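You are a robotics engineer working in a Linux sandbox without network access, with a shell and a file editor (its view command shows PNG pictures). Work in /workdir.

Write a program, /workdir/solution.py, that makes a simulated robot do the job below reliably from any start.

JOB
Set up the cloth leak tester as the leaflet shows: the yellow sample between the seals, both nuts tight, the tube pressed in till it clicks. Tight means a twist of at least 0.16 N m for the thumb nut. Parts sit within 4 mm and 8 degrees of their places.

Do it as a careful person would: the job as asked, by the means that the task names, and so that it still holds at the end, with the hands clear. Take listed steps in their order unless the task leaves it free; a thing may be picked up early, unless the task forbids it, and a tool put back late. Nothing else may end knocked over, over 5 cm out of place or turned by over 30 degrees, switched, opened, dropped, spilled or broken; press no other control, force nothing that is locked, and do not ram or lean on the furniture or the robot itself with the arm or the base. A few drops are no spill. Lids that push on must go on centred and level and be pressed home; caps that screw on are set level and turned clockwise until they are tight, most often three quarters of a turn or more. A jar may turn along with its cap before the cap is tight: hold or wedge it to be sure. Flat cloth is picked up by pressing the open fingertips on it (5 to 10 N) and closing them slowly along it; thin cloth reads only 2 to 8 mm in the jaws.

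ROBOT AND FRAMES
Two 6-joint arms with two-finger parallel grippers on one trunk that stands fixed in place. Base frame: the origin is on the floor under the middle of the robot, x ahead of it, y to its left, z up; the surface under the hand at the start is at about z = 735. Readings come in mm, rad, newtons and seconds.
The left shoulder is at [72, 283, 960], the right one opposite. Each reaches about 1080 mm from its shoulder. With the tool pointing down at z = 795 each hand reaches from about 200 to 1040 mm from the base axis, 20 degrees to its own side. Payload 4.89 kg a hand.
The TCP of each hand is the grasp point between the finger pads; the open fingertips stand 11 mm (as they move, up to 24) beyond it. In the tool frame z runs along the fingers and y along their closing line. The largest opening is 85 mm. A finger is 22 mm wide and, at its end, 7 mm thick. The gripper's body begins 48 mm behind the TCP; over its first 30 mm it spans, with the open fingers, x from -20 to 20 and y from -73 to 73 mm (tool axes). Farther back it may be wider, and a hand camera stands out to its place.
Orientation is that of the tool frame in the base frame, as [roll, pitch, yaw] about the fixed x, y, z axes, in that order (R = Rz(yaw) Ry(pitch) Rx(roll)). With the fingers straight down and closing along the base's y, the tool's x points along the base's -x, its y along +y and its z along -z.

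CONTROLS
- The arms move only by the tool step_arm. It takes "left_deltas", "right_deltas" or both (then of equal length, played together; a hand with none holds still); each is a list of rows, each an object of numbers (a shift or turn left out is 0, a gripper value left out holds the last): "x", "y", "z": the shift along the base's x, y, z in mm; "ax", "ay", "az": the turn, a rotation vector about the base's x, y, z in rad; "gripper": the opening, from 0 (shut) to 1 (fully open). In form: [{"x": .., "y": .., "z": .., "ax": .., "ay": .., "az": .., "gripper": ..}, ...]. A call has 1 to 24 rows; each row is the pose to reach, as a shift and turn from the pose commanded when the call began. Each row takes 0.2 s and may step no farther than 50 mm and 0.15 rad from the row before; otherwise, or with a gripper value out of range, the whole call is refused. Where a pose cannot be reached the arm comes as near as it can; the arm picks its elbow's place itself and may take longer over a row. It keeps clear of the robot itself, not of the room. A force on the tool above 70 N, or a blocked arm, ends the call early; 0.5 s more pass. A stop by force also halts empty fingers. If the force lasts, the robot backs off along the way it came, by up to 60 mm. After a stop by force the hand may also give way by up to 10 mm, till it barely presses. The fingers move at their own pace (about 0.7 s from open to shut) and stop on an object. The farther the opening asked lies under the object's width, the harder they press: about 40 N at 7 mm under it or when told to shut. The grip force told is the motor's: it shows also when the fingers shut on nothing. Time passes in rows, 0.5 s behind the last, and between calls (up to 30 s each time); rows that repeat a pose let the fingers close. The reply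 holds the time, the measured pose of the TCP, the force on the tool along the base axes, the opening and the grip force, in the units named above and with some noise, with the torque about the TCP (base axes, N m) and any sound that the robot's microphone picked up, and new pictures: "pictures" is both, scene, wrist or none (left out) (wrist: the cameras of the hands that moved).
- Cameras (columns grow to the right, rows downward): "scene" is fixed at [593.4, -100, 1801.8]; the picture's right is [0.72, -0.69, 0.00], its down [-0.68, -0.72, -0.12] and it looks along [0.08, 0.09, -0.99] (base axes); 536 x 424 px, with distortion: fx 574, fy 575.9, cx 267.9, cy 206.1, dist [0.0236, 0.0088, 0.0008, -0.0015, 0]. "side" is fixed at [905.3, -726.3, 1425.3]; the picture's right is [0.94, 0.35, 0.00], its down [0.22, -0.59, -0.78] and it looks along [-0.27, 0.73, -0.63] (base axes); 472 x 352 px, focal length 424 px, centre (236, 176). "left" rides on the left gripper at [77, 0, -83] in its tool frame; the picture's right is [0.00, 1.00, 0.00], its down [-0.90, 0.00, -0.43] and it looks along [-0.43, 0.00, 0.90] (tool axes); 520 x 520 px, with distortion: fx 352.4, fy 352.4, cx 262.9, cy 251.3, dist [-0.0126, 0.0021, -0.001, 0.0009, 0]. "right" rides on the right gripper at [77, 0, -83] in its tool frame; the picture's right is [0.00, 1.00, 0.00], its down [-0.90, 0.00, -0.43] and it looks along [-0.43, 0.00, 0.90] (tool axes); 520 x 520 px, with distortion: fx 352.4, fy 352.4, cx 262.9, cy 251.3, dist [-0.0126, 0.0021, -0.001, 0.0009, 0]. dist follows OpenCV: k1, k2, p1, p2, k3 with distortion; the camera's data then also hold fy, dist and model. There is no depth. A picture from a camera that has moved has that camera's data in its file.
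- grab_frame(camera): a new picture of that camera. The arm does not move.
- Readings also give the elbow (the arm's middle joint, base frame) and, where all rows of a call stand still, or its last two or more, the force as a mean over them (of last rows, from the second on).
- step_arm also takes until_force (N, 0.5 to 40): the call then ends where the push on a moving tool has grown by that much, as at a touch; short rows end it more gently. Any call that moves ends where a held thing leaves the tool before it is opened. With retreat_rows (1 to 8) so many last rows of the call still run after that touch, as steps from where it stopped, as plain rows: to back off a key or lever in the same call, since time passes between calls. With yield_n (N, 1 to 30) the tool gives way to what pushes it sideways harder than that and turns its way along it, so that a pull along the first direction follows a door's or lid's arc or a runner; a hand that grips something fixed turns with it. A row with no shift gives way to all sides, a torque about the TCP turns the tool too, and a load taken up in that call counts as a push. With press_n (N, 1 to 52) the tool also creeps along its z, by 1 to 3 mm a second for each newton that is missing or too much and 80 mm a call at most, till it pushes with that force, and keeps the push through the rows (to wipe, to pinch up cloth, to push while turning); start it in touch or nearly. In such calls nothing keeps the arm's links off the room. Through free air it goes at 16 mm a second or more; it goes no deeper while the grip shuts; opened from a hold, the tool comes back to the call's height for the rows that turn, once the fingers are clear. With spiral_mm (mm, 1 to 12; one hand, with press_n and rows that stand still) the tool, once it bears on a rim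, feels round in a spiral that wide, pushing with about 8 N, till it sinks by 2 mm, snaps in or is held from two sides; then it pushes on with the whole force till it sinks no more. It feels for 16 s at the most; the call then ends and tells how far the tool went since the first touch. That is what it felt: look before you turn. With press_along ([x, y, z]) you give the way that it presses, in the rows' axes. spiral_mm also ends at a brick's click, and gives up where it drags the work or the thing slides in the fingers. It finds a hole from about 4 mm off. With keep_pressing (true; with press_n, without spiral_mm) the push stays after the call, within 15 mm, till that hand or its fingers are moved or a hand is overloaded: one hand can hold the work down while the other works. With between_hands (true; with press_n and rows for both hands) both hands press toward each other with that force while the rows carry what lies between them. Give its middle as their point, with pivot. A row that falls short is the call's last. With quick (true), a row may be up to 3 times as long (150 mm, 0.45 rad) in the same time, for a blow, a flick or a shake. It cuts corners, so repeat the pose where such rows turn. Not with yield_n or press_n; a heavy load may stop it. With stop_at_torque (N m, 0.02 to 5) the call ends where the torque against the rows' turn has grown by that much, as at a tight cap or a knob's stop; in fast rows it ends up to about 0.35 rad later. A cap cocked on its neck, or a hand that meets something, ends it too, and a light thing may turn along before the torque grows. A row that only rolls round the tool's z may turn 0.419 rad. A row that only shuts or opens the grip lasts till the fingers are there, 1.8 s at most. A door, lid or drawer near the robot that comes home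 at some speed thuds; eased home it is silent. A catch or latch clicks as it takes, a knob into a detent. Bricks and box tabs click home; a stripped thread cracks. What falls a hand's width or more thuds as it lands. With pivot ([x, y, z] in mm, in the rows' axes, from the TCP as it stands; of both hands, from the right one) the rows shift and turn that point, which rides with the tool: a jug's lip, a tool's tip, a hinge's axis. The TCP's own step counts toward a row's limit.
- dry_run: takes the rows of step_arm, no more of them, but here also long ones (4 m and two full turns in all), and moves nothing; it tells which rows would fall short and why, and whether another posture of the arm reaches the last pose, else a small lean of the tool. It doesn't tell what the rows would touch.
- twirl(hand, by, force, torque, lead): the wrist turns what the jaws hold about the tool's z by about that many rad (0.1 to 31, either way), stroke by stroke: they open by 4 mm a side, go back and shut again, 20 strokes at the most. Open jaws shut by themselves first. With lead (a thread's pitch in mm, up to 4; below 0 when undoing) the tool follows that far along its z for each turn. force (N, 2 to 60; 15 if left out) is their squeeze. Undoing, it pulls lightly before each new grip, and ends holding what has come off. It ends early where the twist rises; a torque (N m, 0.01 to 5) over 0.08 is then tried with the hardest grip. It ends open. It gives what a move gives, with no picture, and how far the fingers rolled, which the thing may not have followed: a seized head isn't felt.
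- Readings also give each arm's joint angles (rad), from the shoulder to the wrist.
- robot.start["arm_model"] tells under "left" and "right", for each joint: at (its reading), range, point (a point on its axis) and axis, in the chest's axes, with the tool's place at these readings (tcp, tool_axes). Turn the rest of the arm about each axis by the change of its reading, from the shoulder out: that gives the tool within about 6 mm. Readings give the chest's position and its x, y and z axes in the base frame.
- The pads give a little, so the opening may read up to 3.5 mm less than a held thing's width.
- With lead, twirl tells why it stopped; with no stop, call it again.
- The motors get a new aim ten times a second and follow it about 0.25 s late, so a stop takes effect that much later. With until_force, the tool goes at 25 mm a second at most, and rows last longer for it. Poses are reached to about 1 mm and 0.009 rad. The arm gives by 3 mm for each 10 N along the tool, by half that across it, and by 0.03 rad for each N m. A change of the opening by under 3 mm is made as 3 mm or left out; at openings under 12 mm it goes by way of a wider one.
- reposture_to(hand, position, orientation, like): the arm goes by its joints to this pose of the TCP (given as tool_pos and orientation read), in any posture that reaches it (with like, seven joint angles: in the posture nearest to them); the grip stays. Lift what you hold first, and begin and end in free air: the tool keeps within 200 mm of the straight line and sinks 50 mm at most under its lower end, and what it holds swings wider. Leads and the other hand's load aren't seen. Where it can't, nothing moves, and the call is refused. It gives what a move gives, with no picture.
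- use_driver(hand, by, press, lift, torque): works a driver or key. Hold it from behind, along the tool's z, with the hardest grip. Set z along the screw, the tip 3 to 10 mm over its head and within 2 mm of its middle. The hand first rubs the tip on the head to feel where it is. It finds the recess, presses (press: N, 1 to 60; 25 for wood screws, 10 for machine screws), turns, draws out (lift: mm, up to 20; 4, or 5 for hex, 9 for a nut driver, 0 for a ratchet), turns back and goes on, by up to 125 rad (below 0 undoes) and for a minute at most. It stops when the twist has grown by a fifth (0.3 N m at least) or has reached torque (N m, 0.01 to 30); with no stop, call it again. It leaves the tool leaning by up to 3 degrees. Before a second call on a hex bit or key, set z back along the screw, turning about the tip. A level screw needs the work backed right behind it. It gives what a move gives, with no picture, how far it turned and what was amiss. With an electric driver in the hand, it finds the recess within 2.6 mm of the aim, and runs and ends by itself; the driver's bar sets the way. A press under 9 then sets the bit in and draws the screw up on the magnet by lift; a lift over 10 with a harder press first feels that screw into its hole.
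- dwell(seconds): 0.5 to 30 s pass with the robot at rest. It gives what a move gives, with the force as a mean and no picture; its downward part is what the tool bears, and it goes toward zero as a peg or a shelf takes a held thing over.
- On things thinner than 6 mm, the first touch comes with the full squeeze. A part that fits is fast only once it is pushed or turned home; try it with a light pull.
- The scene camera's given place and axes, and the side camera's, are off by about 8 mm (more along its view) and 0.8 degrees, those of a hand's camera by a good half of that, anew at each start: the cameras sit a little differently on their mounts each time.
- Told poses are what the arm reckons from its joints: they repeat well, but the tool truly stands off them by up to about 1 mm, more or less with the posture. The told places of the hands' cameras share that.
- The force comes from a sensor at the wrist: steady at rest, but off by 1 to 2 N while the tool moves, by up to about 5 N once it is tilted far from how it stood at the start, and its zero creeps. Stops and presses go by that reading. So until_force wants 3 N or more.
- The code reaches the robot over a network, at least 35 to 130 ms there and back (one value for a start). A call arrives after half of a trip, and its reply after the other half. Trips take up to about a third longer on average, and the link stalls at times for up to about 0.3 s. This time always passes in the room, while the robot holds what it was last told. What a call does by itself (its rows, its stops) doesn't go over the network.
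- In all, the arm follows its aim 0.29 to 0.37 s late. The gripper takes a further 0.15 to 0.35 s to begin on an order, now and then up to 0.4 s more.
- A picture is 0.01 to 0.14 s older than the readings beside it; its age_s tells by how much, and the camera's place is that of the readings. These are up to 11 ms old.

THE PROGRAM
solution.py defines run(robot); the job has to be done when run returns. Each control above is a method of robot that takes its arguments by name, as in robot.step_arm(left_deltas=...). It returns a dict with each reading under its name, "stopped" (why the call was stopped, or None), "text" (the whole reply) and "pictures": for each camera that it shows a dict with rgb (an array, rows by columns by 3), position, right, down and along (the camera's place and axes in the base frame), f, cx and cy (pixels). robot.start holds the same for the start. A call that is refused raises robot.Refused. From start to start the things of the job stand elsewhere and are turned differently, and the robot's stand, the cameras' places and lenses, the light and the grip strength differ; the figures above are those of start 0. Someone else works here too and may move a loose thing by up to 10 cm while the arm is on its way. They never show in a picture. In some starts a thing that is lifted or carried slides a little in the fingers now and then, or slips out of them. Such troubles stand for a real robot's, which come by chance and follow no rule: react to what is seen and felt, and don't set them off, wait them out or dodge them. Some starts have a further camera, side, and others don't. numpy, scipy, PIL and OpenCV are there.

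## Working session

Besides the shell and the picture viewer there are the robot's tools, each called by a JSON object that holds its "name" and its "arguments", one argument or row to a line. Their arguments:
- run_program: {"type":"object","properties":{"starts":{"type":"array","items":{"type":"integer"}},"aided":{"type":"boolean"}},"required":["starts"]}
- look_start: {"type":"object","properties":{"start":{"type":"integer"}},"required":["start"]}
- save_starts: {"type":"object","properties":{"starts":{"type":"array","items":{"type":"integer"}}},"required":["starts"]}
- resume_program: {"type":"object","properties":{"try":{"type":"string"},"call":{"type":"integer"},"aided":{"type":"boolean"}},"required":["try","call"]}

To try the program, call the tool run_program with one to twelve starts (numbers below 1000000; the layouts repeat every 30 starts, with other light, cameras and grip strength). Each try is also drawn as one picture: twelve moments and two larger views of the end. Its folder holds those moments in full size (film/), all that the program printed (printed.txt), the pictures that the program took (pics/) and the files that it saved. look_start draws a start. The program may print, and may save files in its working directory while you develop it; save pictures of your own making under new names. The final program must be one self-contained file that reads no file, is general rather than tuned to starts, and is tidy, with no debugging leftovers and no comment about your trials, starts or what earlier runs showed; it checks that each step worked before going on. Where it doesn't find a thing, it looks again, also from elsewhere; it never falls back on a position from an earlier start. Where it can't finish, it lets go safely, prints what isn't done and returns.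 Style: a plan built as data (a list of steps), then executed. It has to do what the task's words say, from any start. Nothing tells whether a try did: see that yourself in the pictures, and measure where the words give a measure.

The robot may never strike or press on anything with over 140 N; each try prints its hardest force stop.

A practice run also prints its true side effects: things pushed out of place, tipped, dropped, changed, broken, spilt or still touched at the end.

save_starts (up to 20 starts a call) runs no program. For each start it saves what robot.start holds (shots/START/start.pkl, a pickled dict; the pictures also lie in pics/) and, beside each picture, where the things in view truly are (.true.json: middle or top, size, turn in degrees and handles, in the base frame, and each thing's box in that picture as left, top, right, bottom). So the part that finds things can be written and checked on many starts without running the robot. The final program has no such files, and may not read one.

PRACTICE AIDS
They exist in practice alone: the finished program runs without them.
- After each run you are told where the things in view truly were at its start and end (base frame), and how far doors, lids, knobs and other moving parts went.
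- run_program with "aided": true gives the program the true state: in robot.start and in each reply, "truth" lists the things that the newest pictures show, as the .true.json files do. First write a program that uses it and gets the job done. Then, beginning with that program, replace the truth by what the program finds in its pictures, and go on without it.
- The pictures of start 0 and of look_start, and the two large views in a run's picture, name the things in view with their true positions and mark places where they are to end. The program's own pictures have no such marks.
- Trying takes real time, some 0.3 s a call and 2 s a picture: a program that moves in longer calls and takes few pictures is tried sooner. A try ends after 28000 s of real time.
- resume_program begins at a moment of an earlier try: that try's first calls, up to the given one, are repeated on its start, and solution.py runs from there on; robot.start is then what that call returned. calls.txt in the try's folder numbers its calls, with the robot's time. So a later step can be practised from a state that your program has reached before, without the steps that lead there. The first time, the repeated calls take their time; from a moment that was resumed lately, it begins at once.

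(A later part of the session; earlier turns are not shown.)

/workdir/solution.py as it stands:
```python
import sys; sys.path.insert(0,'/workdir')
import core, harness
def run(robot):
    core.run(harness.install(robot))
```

```bash
cd /workdir && ls runs/013_start4 | head -30 && grep -E "=====|spiral|STOP|!!!|seated|lowered|follow|heard|twirl|board" runs/013_start4/log.txt | cut -c1-250
```

```text
calls.txt
film
film.png
log.txt
pics
printed.txt
solution.py
v003.pkl
v005.pkl
v007.pkl
v009.pkl
v011.pkl
v013.pkl
v015.pkl
v017.pkl
v020.pkl
v022.pkl
v024.pkl
v028.pkl
v033.pkl
v035.pkl
v037.pkl
v041.pkl
v044.pkl
v049.pkl
v051.pkl
v053.pkl
v057.pkl
v061.pkl
v066.pkl
board [ 494.89 -100.05  745.71] mount [-3.   -5.03 -4.83] base:0.00 well plate:0.83 clamp plate:0.88 funnel:0.61 cup:0.87 tube:0.68 sleeve 1:0.88 sleeve 2:0.85 hoop:0.78 nut 1:0.89 nut 2:0.79 seal 1:0.75 seal 2:0.75
===== carry_out put cup
   follow cup 0.89 [352.72 -45.11 768.88] tilt 0
30 t108 w168 12r {'until_force': 6}  d [  0.    0.  -14.4] err [-0.4  0.   6.2] z 807.4 F [-0.8  0.6  1.3] w 50.5 20.2 STOP row 11: force 
   lowered to [-0.33 -0.67 16.4 ]
   fit[sight_seated] cup 0.85 tool d [-0.04  0.01 -0.14] deg [ 0.1 -0.1  0. ]
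   seated cup 0.85 [-0.4  0.1]
===== carry_out put sleeve 1
   follow sleeve 1 0.83 [ 343.85 -119.96  773.05] tilt 0
43 t140 w201 17r {'until_force': 6}  d [  0.    0.  -20.4] err [ 0.2 -0.1  2.5] z 920.2 F [-0.7  0.5  1.5] w 17.5 28.4 STOP row 17: force 
   lowered to [-57.63   0.09 108.43]
45 t150 w218 3r {'press_n': 9, 'spiral_mm': 2, 'press_along': [0, 0, -1]}  d [0. 0. 0.] err [  0.4   0.5 -80.2] z 840.0 F [-1.2  1.4  1. ] w 17.5 28.3  the right tool went since the first touch: [0.2, 0.4, -80.1]
46 t152 w223 12r {'until_force': 6}  d [  0.   0. -20.] err [-0.2  0.1  7.3] z 827.3 F [-0.3  0.8  1.3] w 17.5 28.5 STOP row 10: force 
   lowered to [-58.19   0.25  15.5 ]
   fit[sight_seated] sleeve 1 0.74 tool d [-0.2  -0.26  0.06] deg [-0. -0. -0.]
   seated sleeve 1 0.74 [-1.1  0.3]
===== carry_out put sleeve 2
   follow sleeve 2 0.83 [ 368.94 -178.14  773.11] tilt 0
60 t185 w257 17r {'until_force': 6}  d [ -0.3  -0.3 -64.7] err [ 0.4  0.2 64.6] z 919.5 F [-0.1  1.3  1.4] w 18.0 30.6 STOP row 3: force 
   lowered to [ 58.23   0.2  108.82]
62 t199 w277 3r {'press_n': 9, 'spiral_mm': 2, 'press_along': [0, 0, -1]}  d [0. 0. 0.] err [  0.2   0.  -80.2] z 839.0 F [-1.   0.2  0.7] w 18.0 30.3  
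63 t202 w282 12r {'until_force': 6}  d [  0.   0. -20.] err [ 0.  -0.1  7.3] z 826.3 F [-0.1  1.   1.7] w 18.0 30.1 STOP row 10: force 
   lowered to [58.23 -0.25 15.62]
   fit[sight_seated] sleeve 2 0.67 tool d [-0.17  0.59 -0.  ] deg [ 0. -0. -0.]
   seated sleeve 2 0.67 [-1.   0.6]
===== carry_out put well plate
   follow well plate 0.88 [494.91 130.05 767.76] tilt 0
77 t237 w317 18r {'until_force': 6}  d [  0.6   0.5 -41. ] err [ 0.   0.7 36.1] z 862.4 F [-0.3  0.9 -2.8] w 56.0 42.0 STOP row 4: force 
   lowered to [-1.08  0.61 99.94]
79 t249 w342 3r {'press_n': 9, 'spiral_mm': 2, 'press_along': [0, 0, -1]}  d [0. 0. 0.] err [ -0.6  -0.1 -29.3] z 833.3 F [-0.2 -0.1 -1.8] w 56.0 41.9 STOP row 3: it sank and bears again, or is held from two sides the right tool went since the first 
80 t250 w345 6r {'until_force': 6}  d [ 0.   0.  -7.2] err [0.  0.  7.3] z 833.4 F [-0.5  0.5 -1.7] w 56.0 40.9 STOP row 4: force 
   lowered to [-1.16  0.04 70.98]
   fit[sight_seated] well plate 0.78 tool d [-1.    0.25  1.5 ] deg [ 0.  -0.1 -0. ]
   seated well plate 0.78 [0.5 1.1]
===== carry_out put seal 1
   follow seal 1 0.80 [599.63 145.79 755.44] tilt 1
   follow seal 1 0.78 [599.98 144.88 755.55] tilt 1
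96 t289 w385 13r {'until_force': 6}  d [ -0.3  -0.2 -15.6] err [-0.4 -0.5  7.2] z 851.1 F [-1.3  0.7  2.4] w 27.2 9.7 STOP row 11: force 
   lowered to [-0.44 -0.96 79.37]
   fit[sight_seated] seal 1 0.79 tool d [-0.17  0.61  0.1 ] deg [0. 0. 0.]
   seated seal 1 0.79 [-0.6  0.6]
===== carry_out put hoop
   follow hoop 0.81 [599.96 229.97 758.02] tilt 0
110 t324 w423 21r {'until_force': 6}  d [  0.    0.  -25.2] err [ 0.4 -0.4  7.3] z 855.1 F [-1.4  0.3  0.8] w 44.5 19.9 STOP row 19: force 
   lowered to [-1.24  0.38 85.64]
   fit[sight_seated] hoop 0.77 tool d [-0.56 -0.46  0.73] deg [-0.  0. -0.]
   seated hoop 0.77 [0.3 0.8]
===== carry_out put seal 2
   follow seal 2 0.81 [600.    59.89 756.29] tilt 0
123 t359 w459 13r {'until_force': 6}  d [  0.    0.  -15.6] err [0.1 0.1 6.8] z 865.3 F [-1.5  0.4  1.6] w 27.2 9.9 STOP row 11: force 
   lowered to [-1.1  -0.04 94.56]
   fit[sight_seated] seal 2 0.85 tool d [ 0.16 -0.26 -0.19] deg [ 0. -0.  0.]
   seated seal 2 0.85 [-0.3  0.3]
===== carry_out put clamp plate
   follow clamp plate 0.85 [ 494.96 -329.56  765.3 ] tilt 0
137 t392 w498 13r {'until_force': 6}  d [  0.1   0.  -15.2] err [-0.1  0.1 14.9] z 871.3 F [-0.1  1.3 -1.6] w 56.0 34.6 STOP row 4: force 
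   lowered to [ -0.09   0.11 108.91]
139 t396 w509 3r {'press_n': 9, 'spiral_mm': 2, 'press_along': [0, 0, -1]}  d [0. 0. 0.] err [-0.2  1.2 -8.6] z 863.0 F [-1.4  0.4 -0.3] w 56.0 34.6 STOP row 3: it sank and bears again, or is held from two sides the right tool went since the first to
140 t397 w514 6r {'until_force': 6}  d [ 0.   0.  -7.2] err [0.1 0.  7.2] z 863.0 F [-1.3  0.5 -1.1] w 56.0 34.9 STOP row 4: force 
   lowered to [ -1.28   0.05 100.62]
   fit[sight_seated] clamp plate 0.64 tool d [-0.16 -0.03  0.24] deg [ 0.   0.3 -0.1]
   seated clamp plate 0.64 [1.3 0.4]
===== carry_out put nut 1
   follow nut 1 0.74 [ 384.84 -269.74  753.23] tilt 0
153 t428 w548 20r {'until_force': 6}  d [  0.   0. -24.] err [-0.2  0.6 14.4] z 889.8 F [-1.   2.2  1.6] w 28.8 33.4 STOP row 9: force 
   lowered to [-58.19   0.12 116.88]
   fit[sight_seated] nut 1 0.72 tool d [-0.11  0.16  0.08] deg [ 0. -0.  0.]
   seated nut 1 0.72 [8.4 0.2]
===== carry_out tighten nut 1
   fit[sight_seated] nut 1 0.72 tool d [0.02 0.2  0.06] deg [ 0. -0.  0.]
   seated nut 1 0.72 [8.4 0.2]
160 t506 w688 twirl {'hand': 'right', 'by': 30.787608005179976, 'force': 15, 'torque': 0.27, 'lead': 1.25}  d [0. 0. 0.] err [-0.3 -0.5 -3.9] z 886.1 F [-1.1  0.1  0.7] w 44.0 0.0  fingers rolled: 19.897 | strokes: 7
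   fit[sight_seated] nut 1 0.73 tool d [ 0.21 -0.42 -0.25] deg [-0. -0. -0.]
   seated nut 1 0.73 [4.2 0.5]
163 t573 w806 twirl {'hand': 'right', 'by': 27.609749247145682, 'force': 15, 'torque': 0.27, 'lead': 1.25}  d [0. 0. 0.] err [ 0.   1.5 -3.1] z 882.9 F [-0.3  0.5 -0.4] w 44.0 0.1  fingers rolled: 15.882 | strokes: 6
   fit[sight_seated] nut 1 0.72 tool d [-0.03 -0.68  0.22] deg [ 0. -0. -0.]
   seated nut 1 0.72 [0.8 0.7]
166 t612 w885 twirl {'hand': 'right', 'by': 10.187848752686989, 'force': 15, 'torque': 0.27, 'lead': 1.25}  d [0. 0. 0.] err [ 0.   1.1 -0.6] z 882.4 F [0.3 1.1 0.9] w 43.2 0.0 STOP the twist at the wrist rose to the torque asked for fingers rolled: 
   fit[sight_seated] nut 1 0.68 tool d [0.03 0.31 0.15] deg [-0.  0.  0.]
   seated nut 1 0.68 [0.4 0.3]
   fit[sight_seated] nut 1 0.69 tool d [ 0.05  0.23 -0.09] deg [-0. -0. -0.]
   seated nut 1 0.69 [0.6 0.2]
===== carry_out put nut 2
   follow nut 2 0.75 [ 384.79 -340.08  753.06] tilt 0
179 t643 w919 20r {'until_force': 6}  d [  0.   0. -24.] err [-0.9 -0.2 15.5] z 890.4 F [0.3 1.6 0.6] w 28.0 41.8 STOP row 9: force 
   lowered to [ 58.52  -0.46 116.86]
   fit[sight_seated] nut 2 0.79 tool d [ 0.22 -0.24 -0.29] deg [ 0. -0.  0.]
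   seated nut 2 0.79 [7.8 0.3]
===== carry_out tighten nut 2
   fit[sight_seated] nut 2 0.81 tool d [ 0.23 -0.22 -0.45] deg [ 0. -0. -0.]
   seated nut 2 0.81 [7.9 0.3]
186 t722 w1054 twirl {'hand': 'right', 'by': 30.787608005179976, 'force': 15, 'torque': 0.27, 'lead': 1.25}  d [0. 0. 0.] err [ 0.  -1.  -1.7] z 888.1 F [ 0.   0.6 -0.1] w 42.0 0.0  fingers rolled: 19.199 | strokes: 7
   fit[sight_seated] nut 2 0.71 tool d [-0.25 -0.14  0.54] deg [0. 0. 0.]
   seated nut 2 0.71 [5.  0.3]
189 t790 w1169 twirl {'hand': 'right', 'by': 30.787608005179976, 'force': 15, 'torque': 0.27, 'lead': 1.25}  d [0. 0. 0.] err [-1.  -0.5 -1.9] z 884.4 F [-0.3  0.6  1.2] w 42.0 0.1  fingers rolled: 15.708 | strokes: 6
   fit[sight_seated] nut 2 0.64 tool d [-0.1  -0.31  0.3 ] deg [ 0.  0. -0.]
   seated nut 2 0.64 [1.7 0.3]
192 t830 w1231 twirl {'hand': 'right', 'by': 14.843309564504079, 'force': 15, 'torque': 0.27, 'lead': 1.25}  d [0. 0. 0.] err [-0.9 -0.1 -1.1] z 882.0 F [0.2 1.6 0.6] w 42.5 0.1 STOP the twist at the wrist rose to the torque asked for fingers rolled:
   fit[sight_seated] nut 2 0.69 tool d [-0.04  0.04  0.25] deg [ 0.  0. -0.]
   seated nut 2 0.69 [-0.3  0.1]
   fit[sight_seated] nut 2 0.67 tool d [ 0.22  0.32 -0.12] deg [-0. -0.  0.]
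   seated nut 2 0.67 [0.1 0.4]
===== carry_out tighten nut 1
   fit[sight_seated] nut 1 0.74 tool d [-0.19  0.8  -0.11] deg [-0. -0. -0.]
   seated nut 1 0.74 [0.1 0.8]
199 t852 w1262 twirl {'hand': 'right', 'by': 6.856611442258456, 'force': 15, 'torque': 0.27, 'lead': 1.25}  d [0. 0. 0.] err [0.5 0.9 0.1] z 882.3 F [-1.   1.2  0.3] w 43.2 0.0 STOP the twist at the wrist rose to the torque asked for fingers rolled: 
   fit[sight_seated] nut 1 0.70 tool d [-0.1   0.67 -0.11] deg [-0. -0. -0.]
   seated nut 1 0.70 [0.1 0.7]
   fit[sight_seated] nut 1 0.73 tool d [ 0.12  0.78 -0.3 ] deg [-0. -0. -0.]
   seated nut 1 0.73 [0.3 0.8]
===== carry_out put tube
   follow tube 0.77 [ 604.98 -270.04  820.54] tilt 0
212 t883 w1295 21r {'until_force': 6}  d [  0.    0.  -25.2] err [-0.3 -0.4  7.6] z 1004.9 F [-1.5  0.7  1.7] w 24.8 32.2 STOP row 19: force 
   lowered to [ -1.15   0.97 110.14]
   fit[sight_seated] tube 0.72 tool d [ 0.11  0.34 -0.04] deg [-0.1  0.   0. ]
   seated tube 0.72 [1.5 0.4]
===== carry_out press tube
219 t895 w1307 10r {'until_force': 5}  d [-0.2  0.4 -9.4] err [-0.3  0.5  5. ] z 1030.0 F [-0.6  1.2  1.3] w 13.5 0.1 STOP row 9: force 
220 t898 w1314 8r {'press_n': 22, 'press_along': [0, 0, -1]}  d [0. 0. 0.] err [ 0.2  0.1 -1.4] z 1028.6 F [-2.8 -0.1 21.1] w 14.0 1.1  heard: snap
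   fit[sight_seated] tube 0.70 tool d [ 0.07  0.07 -0.03] deg [-0.  0.  0.]
   seated tube 0.70 [0.5 0.1]
===== carry_out put funnel
   follow funnel 0.88 [ 622.62 -330.72  776.75] tilt 0
234 t932 w1351 13r {'until_force': 6}  d [  0.1   0.  -15.7] err [0.5 0.4 6.9] z 1047.6 F [-0.4  1.8  2.1] w 54.5 19.9 STOP row 12: force 
   lowered to [ -0.78   1.22 237.79]
   fit[sight_seated] funnel 0.83 tool d [-0.44  0.14  0.84] deg [-0.1  0.   0. ]
   seated funnel 0.83 [0.2 0.5]
```

View /workdir/runs/013_start4/film.png

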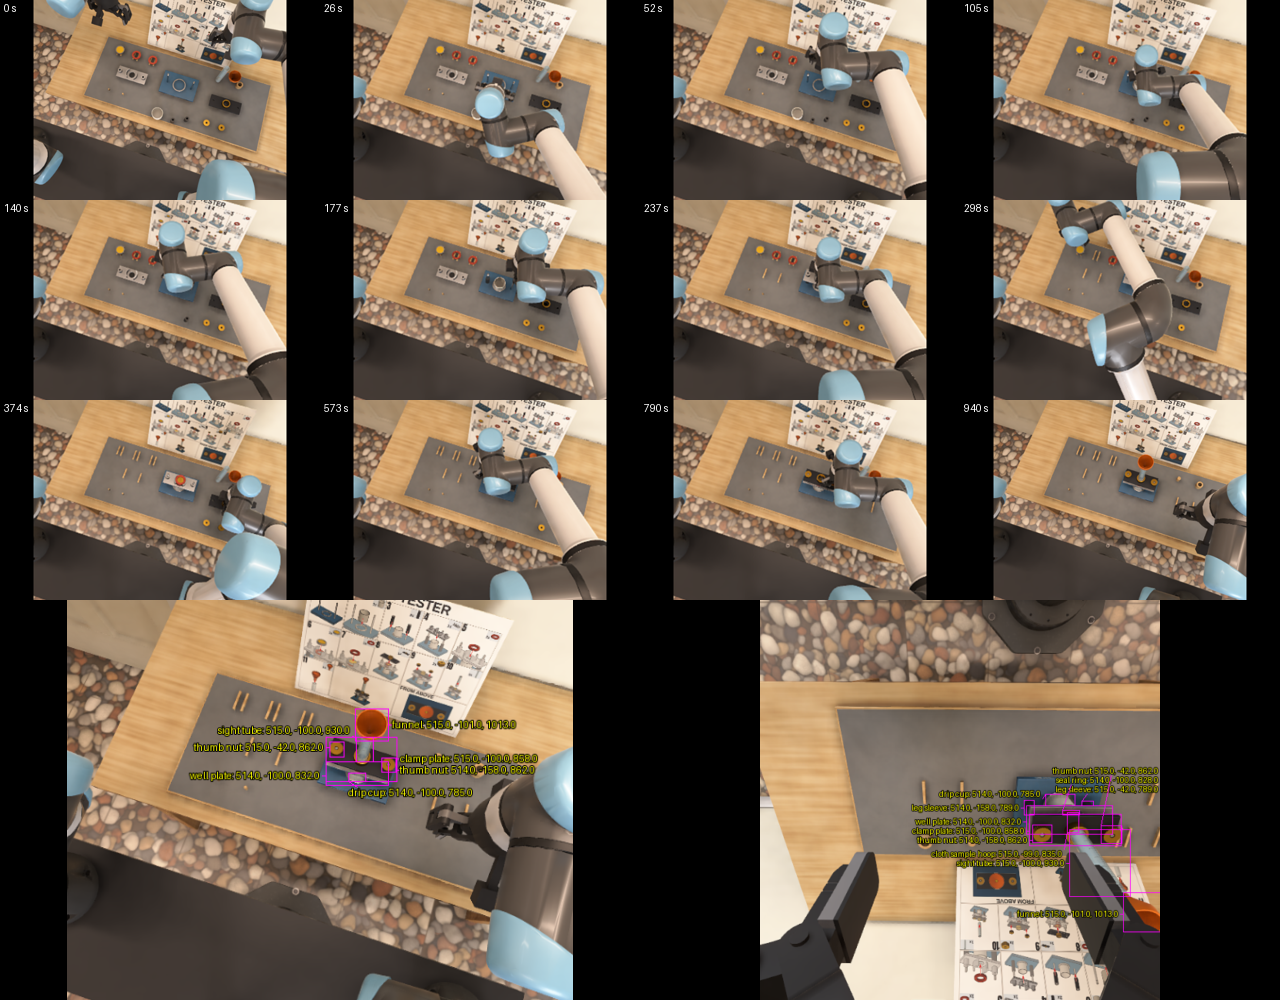

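```bash
cd /workdir && ls -l --time-style=full-iso runs/013_start4/{solution.py,v003.pkl,log.txt,film.png} runs/013_start1/{solution.py,v00*.pkl,log.txt,film.png} | cut -c30- ; grep -E "=====|spiral|STOP|!!!|seated [a-z]|lowered|follow|heard|twirl|board|  --|found" runs/013_start1/log.txt | grep -v "fit\[" | cut -c1-220
```

```text
848 1970-01-01 00:00:00.000000000 +0000 runs/013_start1/film.png
184 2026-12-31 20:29:25.430476368 +0000 runs/013_start1/log.txt
116 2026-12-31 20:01:24.631475067 +0000 runs/013_start1/solution.py
918 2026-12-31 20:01:36.536667913 +0000 runs/013_start1/v005.pkl
172 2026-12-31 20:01:39.316904721 +0000 runs/013_start1/v007.pkl
172 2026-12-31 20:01:41.799105742 +0000 runs/013_start1/v009.pkl
946 1970-01-01 00:00:00.000000000 +0000 runs/013_start4/film.png
798 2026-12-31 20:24:03.505286859 +0000 runs/013_start4/log.txt
116 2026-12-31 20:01:24.588854097 +0000 runs/013_start4/solution.py
918 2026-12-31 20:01:33.938321234 +0000 runs/013_start4/v003.pkl
board [ 445.24 -550.08  745.68] mount [-1.58  0.09  4.24] base:0.00 well plate:0.79 clamp plate:0.86 funnel:0.74 cup:0.72 sleeve 1:0.86 sleeve 2:0.76 hoop:0.59 nut 1:0.85 nut 2:0.79 seal 1:0.74 seal 2:0.73
===== carry_out put cup
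   follow cup 0.88 [ 574.55 -559.28  769.21] tilt 0
31 t110 w215 12r {'until_force': 6}  d [  0.    0.  -14.4] err [0.3 0.2 6. ] z 807.2 F [ 0.3 -0.3  0.6] w 49.2 17.0 STOP row 9: force 
   lowered to [-0.3   0.26 16.6 ]
   seated cup 0.81 [-0.3  0.6]
===== carry_out put sleeve 1
   follow sleeve 1 0.78 [ 500.41 -346.42  773.17] tilt 0
46 t148 w253 16r {'until_force': 6}  d [  0.    0.1 -35.6] err [0.  0.3 6.6] z 827.0 F [0.2 0.  0.6] w 18.8 30.1 STOP row 15: force 
   lowered to [-58.55  -0.02  15.41]
   seated sleeve 1 0.79 [-1.1  0.8]
===== carry_out put sleeve 2
   follow sleeve 2 0.86 [ 653.04 -209.45  743.5 ] tilt 90
!!! the sleeve 2 is not between the fingers; trying again
  -- recover
   follow sleeve 2 0.79 [ 667.46 -266.29  740.5 ] tilt 89
   follow sleeve 2 0.83 [ 663.94 -264.29  740.71] tilt 89
71 t221 w328 17r {'until_force': 6}  d [  0.    0.  -20.4] err [-0.2 -0.3  3.7] z 903.5 F [ 2.1 -0.8  1.2] w 17.5 25.6 STOP row 17: force 
   lowered to [ 57.25   0.2  109.76]
73 t232 w346 3r {'press_n': 9, 'spiral_mm': 2, 'press_along': [0, 0, -1]}  d [0. 0. 0.] err [ -0.2  -0.9 -65. ] z 838.5 F [ 2.1 -1.3  0.2] w 17.5 25.5  the right tool went since the first touch: [0.0, -0.6, -65.1]
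74 t236 w350 16r {'until_force': 6}  d [  0.   0. -36.] err [-0.2  0.3  8.2] z 810.7 F [ 2.7 -1.1  1.7] w 17.5 25.4 STOP row 13: force 
   lowered to [57.96 -0.54 16.71]
   seated sleeve 2 0.72 [-0.8  0.4]
===== carry_out put well plate
   follow well plate 0.89 [ 445.48 -320.18  768.04] tilt 0
88 t272 w390 18r {'until_force': 6}  d [  0.5   0.4 -43.1] err [-0.4 -0.6 40.7] z 867.4 F [-0.4  0.5  1.1] w 56.0 30.6 STOP row 3: force 
   lowered to [  0.37  -0.22 104.08]
90 t281 w409 3r {'press_n': 9, 'spiral_mm': 2, 'press_along': [0, 0, -1]}  d [0. 0. 0.] err [ -0.3   0.3 -34.1] z 833.2 F [ 0.3 -0.1  0.9] w 56.0 29.8 STOP row 3: it sank and bears again, or is held from two sides the ri
91 t282 w413 5r {'until_force': 6}  d [ 0.  0. -6.] err [0.  0.1 6. ] z 833.2 F [0.5 0.4 0.3] w 56.0 30.1 STOP row 4: force 
   lowered to [ 1.27 -0.58 70.38]
   seated well plate 0.81 [-0.1  0.4]
===== carry_out put seal 1
   follow seal 1 0.80 [ 550.82 -305.    756.52] tilt 1
106 t322 w452 13r {'until_force': 6}  d [  0.1   0.2 -15.4] err [-0.3 -0.5  7.7] z 850.8 F [0.1 0.  0.6] w 28.5 8.9 STOP row 10: force 
   lowered to [-1.07 -0.64 79.92]
   seated seal 1 0.78 [0.1 0.6]
===== carry_out put hoop
   follow hoop 0.78 [ 550.56 -219.59  758.27] tilt 0
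120 t358 w487 21r {'until_force': 6}  d [  0.    0.  -25.2] err [-0.4  0.   7.4] z 855.3 F [0.1 0.4 0.3] w 44.5 17.9 STOP row 17: force 
   lowered to [-1.5  -0.52 85.41]
   seated hoop 0.76 [0.1 0.3]
===== carry_out put seal 2
   follow seal 2 0.74 [ 550.79 -390.08  756.7 ] tilt 0
133 t390 w521 14r {'until_force': 6}  d [  0.    0.  -16.8] err [0.  0.  7.5] z 865.7 F [0.6 0.1 0.8] w 28.5 9.0 STOP row 12: force 
   lowered to [-1.43 -0.36 94.4 ]
   seated seal 2 0.86 [-0.2  0.2]
===== carry_out put clamp plate
   follow clamp plate 0.86 [ 445.6  -780.28  766.12] tilt 0
147 t424 w563 13r {'until_force': 6}  d [  0.   -0.2 -15.1] err [ 0.2  0.1 14.3] z 871.9 F [ 0.5  0.2 -2.2] w 56.0 30.6 STOP row 5: force 
   lowered to [  0.3   -0.1  108.64]
149 t429 w578 3r {'press_n': 9, 'spiral_mm': 2, 'press_along': [0, 0, -1]}  d [0. 0. 0.] err [ 0.2  0.7 -8.4] z 863.8 F [ 0.   0.8 -2.4] w 56.0 30.6 STOP row 3: it sank and bears again, or is held from two sides the righ
150 t430 w582 6r {'until_force': 6}  d [ 0.   0.  -7.2] err [0.1 0.  7.2] z 863.8 F [-0.4  0.5 -2.5] w 56.0 30.4 STOP row 4: force 
   lowered to [ -0.38   0.25 100.53]
   seated clamp plate 0.85 [-0.1  0.5]
===== carry_out put nut 1
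   follow nut 1 0.80 [ 335.46 -720.49  753.55] tilt 0
163 t461 w619 20r {'until_force': 6}  d [  0.   0. -24.] err [ 0.4  0.7 14.3] z 890.9 F [0.2 0.7 0.1] w 28.0 32.4 STOP row 10: force 
   lowered to [-58.69  -0.03 116.4 ]
   seated nut 1 0.76 [7.6 0.5]
===== carry_out tighten nut 1
   seated nut 1 0.70 [8.  0.5]
170 t539 w760 twirl {'hand': 'right', 'by': 30.787608005179976, 'force': 15, 'torque': 0.27, 'lead': 1.25}  d [0. 0. 0.] err [-0.2  1.1 -1.9] z 888.1 F [ 0.2  0.3 -0.6] w 42.5 0.1  fingers rolled: 17.802 | strokes: 7
   seated nut 1 0.65 [5.  0.8]
173 t605 w889 twirl {'hand': 'right', 'by': 30.787608005179976, 'force': 15, 'torque': 0.27, 'lead': 1.25}  d [0. 0. 0.] err [ 0.2  0.9 -2.4] z 884.5 F [ 0.  -0.1 -0.1] w 42.5 0.0  fingers rolled: 15.708 | strokes: 6
   seated nut 1 0.63 [1.7 0.8]
176 t655 w989 twirl {'hand': 'right', 'by': 14.99651441805326, 'force': 15, 'torque': 0.27, 'lead': 1.25}  d [0. 0. 0.] err [-1.   0.2 -0.9] z 882.5 F [0.1 0.4 0.6] w 42.5 0.1 STOP the twist at the wrist rose to the torq
   seated nut 1 0.66 [0.2 0.3]
   seated nut 1 0.72 [0.4 0.5]
===== carry_out put nut 2
   follow nut 2 0.81 [ 320.24 -791.68  753.2 ] tilt 0
189 t686 w1022 20r {'until_force': 6}  d [  0.   0. -24.] err [ 0.2  0.4 14.8] z 890.6 F [-0.3  0.8  0.3] w 28.0 29.6 STOP row 9: force 
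   lowered to [ 57.29   0.06 117.16]
   seated nut 2 0.64 [7.9 0.4]
===== carry_out tighten nut 2
   seated nut 2 0.64 [7.8 0.4]
196 t764 w1139 twirl {'hand': 'right', 'by': 30.787608005179976, 'force': 15, 'torque': 0.27, 'lead': 1.25}  d [0. 0. 0.] err [ 0.5  1.2 -3.1] z 886.5 F [-0.1  0.6  0.2] w 42.5 0.1  fingers rolled: 17.977 | strokes: 7
   seated nut 2 0.66 [5.1 0.4]
199 t830 w1235 twirl {'hand': 'right', 'by': 30.787608005179976, 'force': 15, 'torque': 0.27, 'lead': 1.25}  d [0. 0. 0.] err [-0.8  0.4 -2.5] z 885.0 F [0.3 0.2 0. ] w 42.5 0.0  fingers rolled: 15.708 | strokes: 6
   seated nut 2 0.65 [2.5 0.1]
202 t880 w1319 twirl {'hand': 'right', 'by': 18.679109782654216, 'force': 15, 'torque': 0.27, 'lead': 1.25}  d [0. 0. 0.] err [-0.1 -0.5 -1.1] z 882.9 F [ 0.4  0.2 -0.1] w 42.5 0.1 STOP the twist at the wrist rose to the
   seated nut 2 0.63 [0.6 0.1]
   seated nut 2 0.63 [1.  0.1]
===== carry_out tighten nut 1
   seated nut 1 0.69 [0.4 0.5]
209 t902 w1354 twirl {'hand': 'right', 'by': 8.285096866311568, 'force': 15, 'torque': 0.27, 'lead': 1.25}  d [0. 0. 0.] err [0.4 0.4 0. ] z 881.7 F [0.2 0.  0.5] w 42.5 0.0 STOP the twist at the wrist rose to the torque
   seated nut 1 0.67 [0.4 0.4]
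   seated nut 1 0.70 [0.4 0.6]
===== carry_out put tube
  -- locate put tube
  -- look_closely put tube
   found (np.float64(0.7), array([ 555.63, -720.23,  821.43]), 'tilt 0')
   follow tube 0.86 [ 555.79 -720.2   821.2 ] tilt 0
257 t1069 w1593 21r {'until_force': 6}  d [  0.    0.  -25.2] err [ 0.3 -0.2  7.7] z 1005.1 F [0.2 0.6 0.8] w 24.0 21.6 STOP row 19: force 
   lowered to [  0.65   0.58 110.49]
   seated tube 0.57 [1.4 0.6]
   seated tube 0.46 [2.  0.4]
===== carry_out press tube
271 t1101 w1618 9r {'until_force': 5}  d [ 0.   0.6 -8.7] err [0.2 0.  5. ] z 1030.7 F [ 0.1 -0.1  0.4] w 14.0 0.0 STOP row 8: force 
272 t1103 w1623 8r {'press_n': 22, 'press_along': [0, 0, -1]}  d [0. 0. 0.] err [-0.1 -0.3 -1.3] z 1029.4 F [-2.1  1.4 21.7] w 14.5 1.1  heard: snap
   seated tube 0.37 [-0.5  0.7]
   seated tube 0.47 [0.5 0.2]
===== carry_out put funnel
   follow funnel 0.86 [ 533.67 -896.25  777.06] tilt 0
293 t1161 w1672 13r {'until_force': 6}  d [ -0.3   0.  -15.4] err [-0.4  0.2  7.4] z 1048.1 F [0.1 0.1 0.9] w 56.0 18.0 STOP row 11: force 
   lowered to [ -0.19  -0.63 238.41]
   seated funnel 0.89 [0.8 0.8]
```

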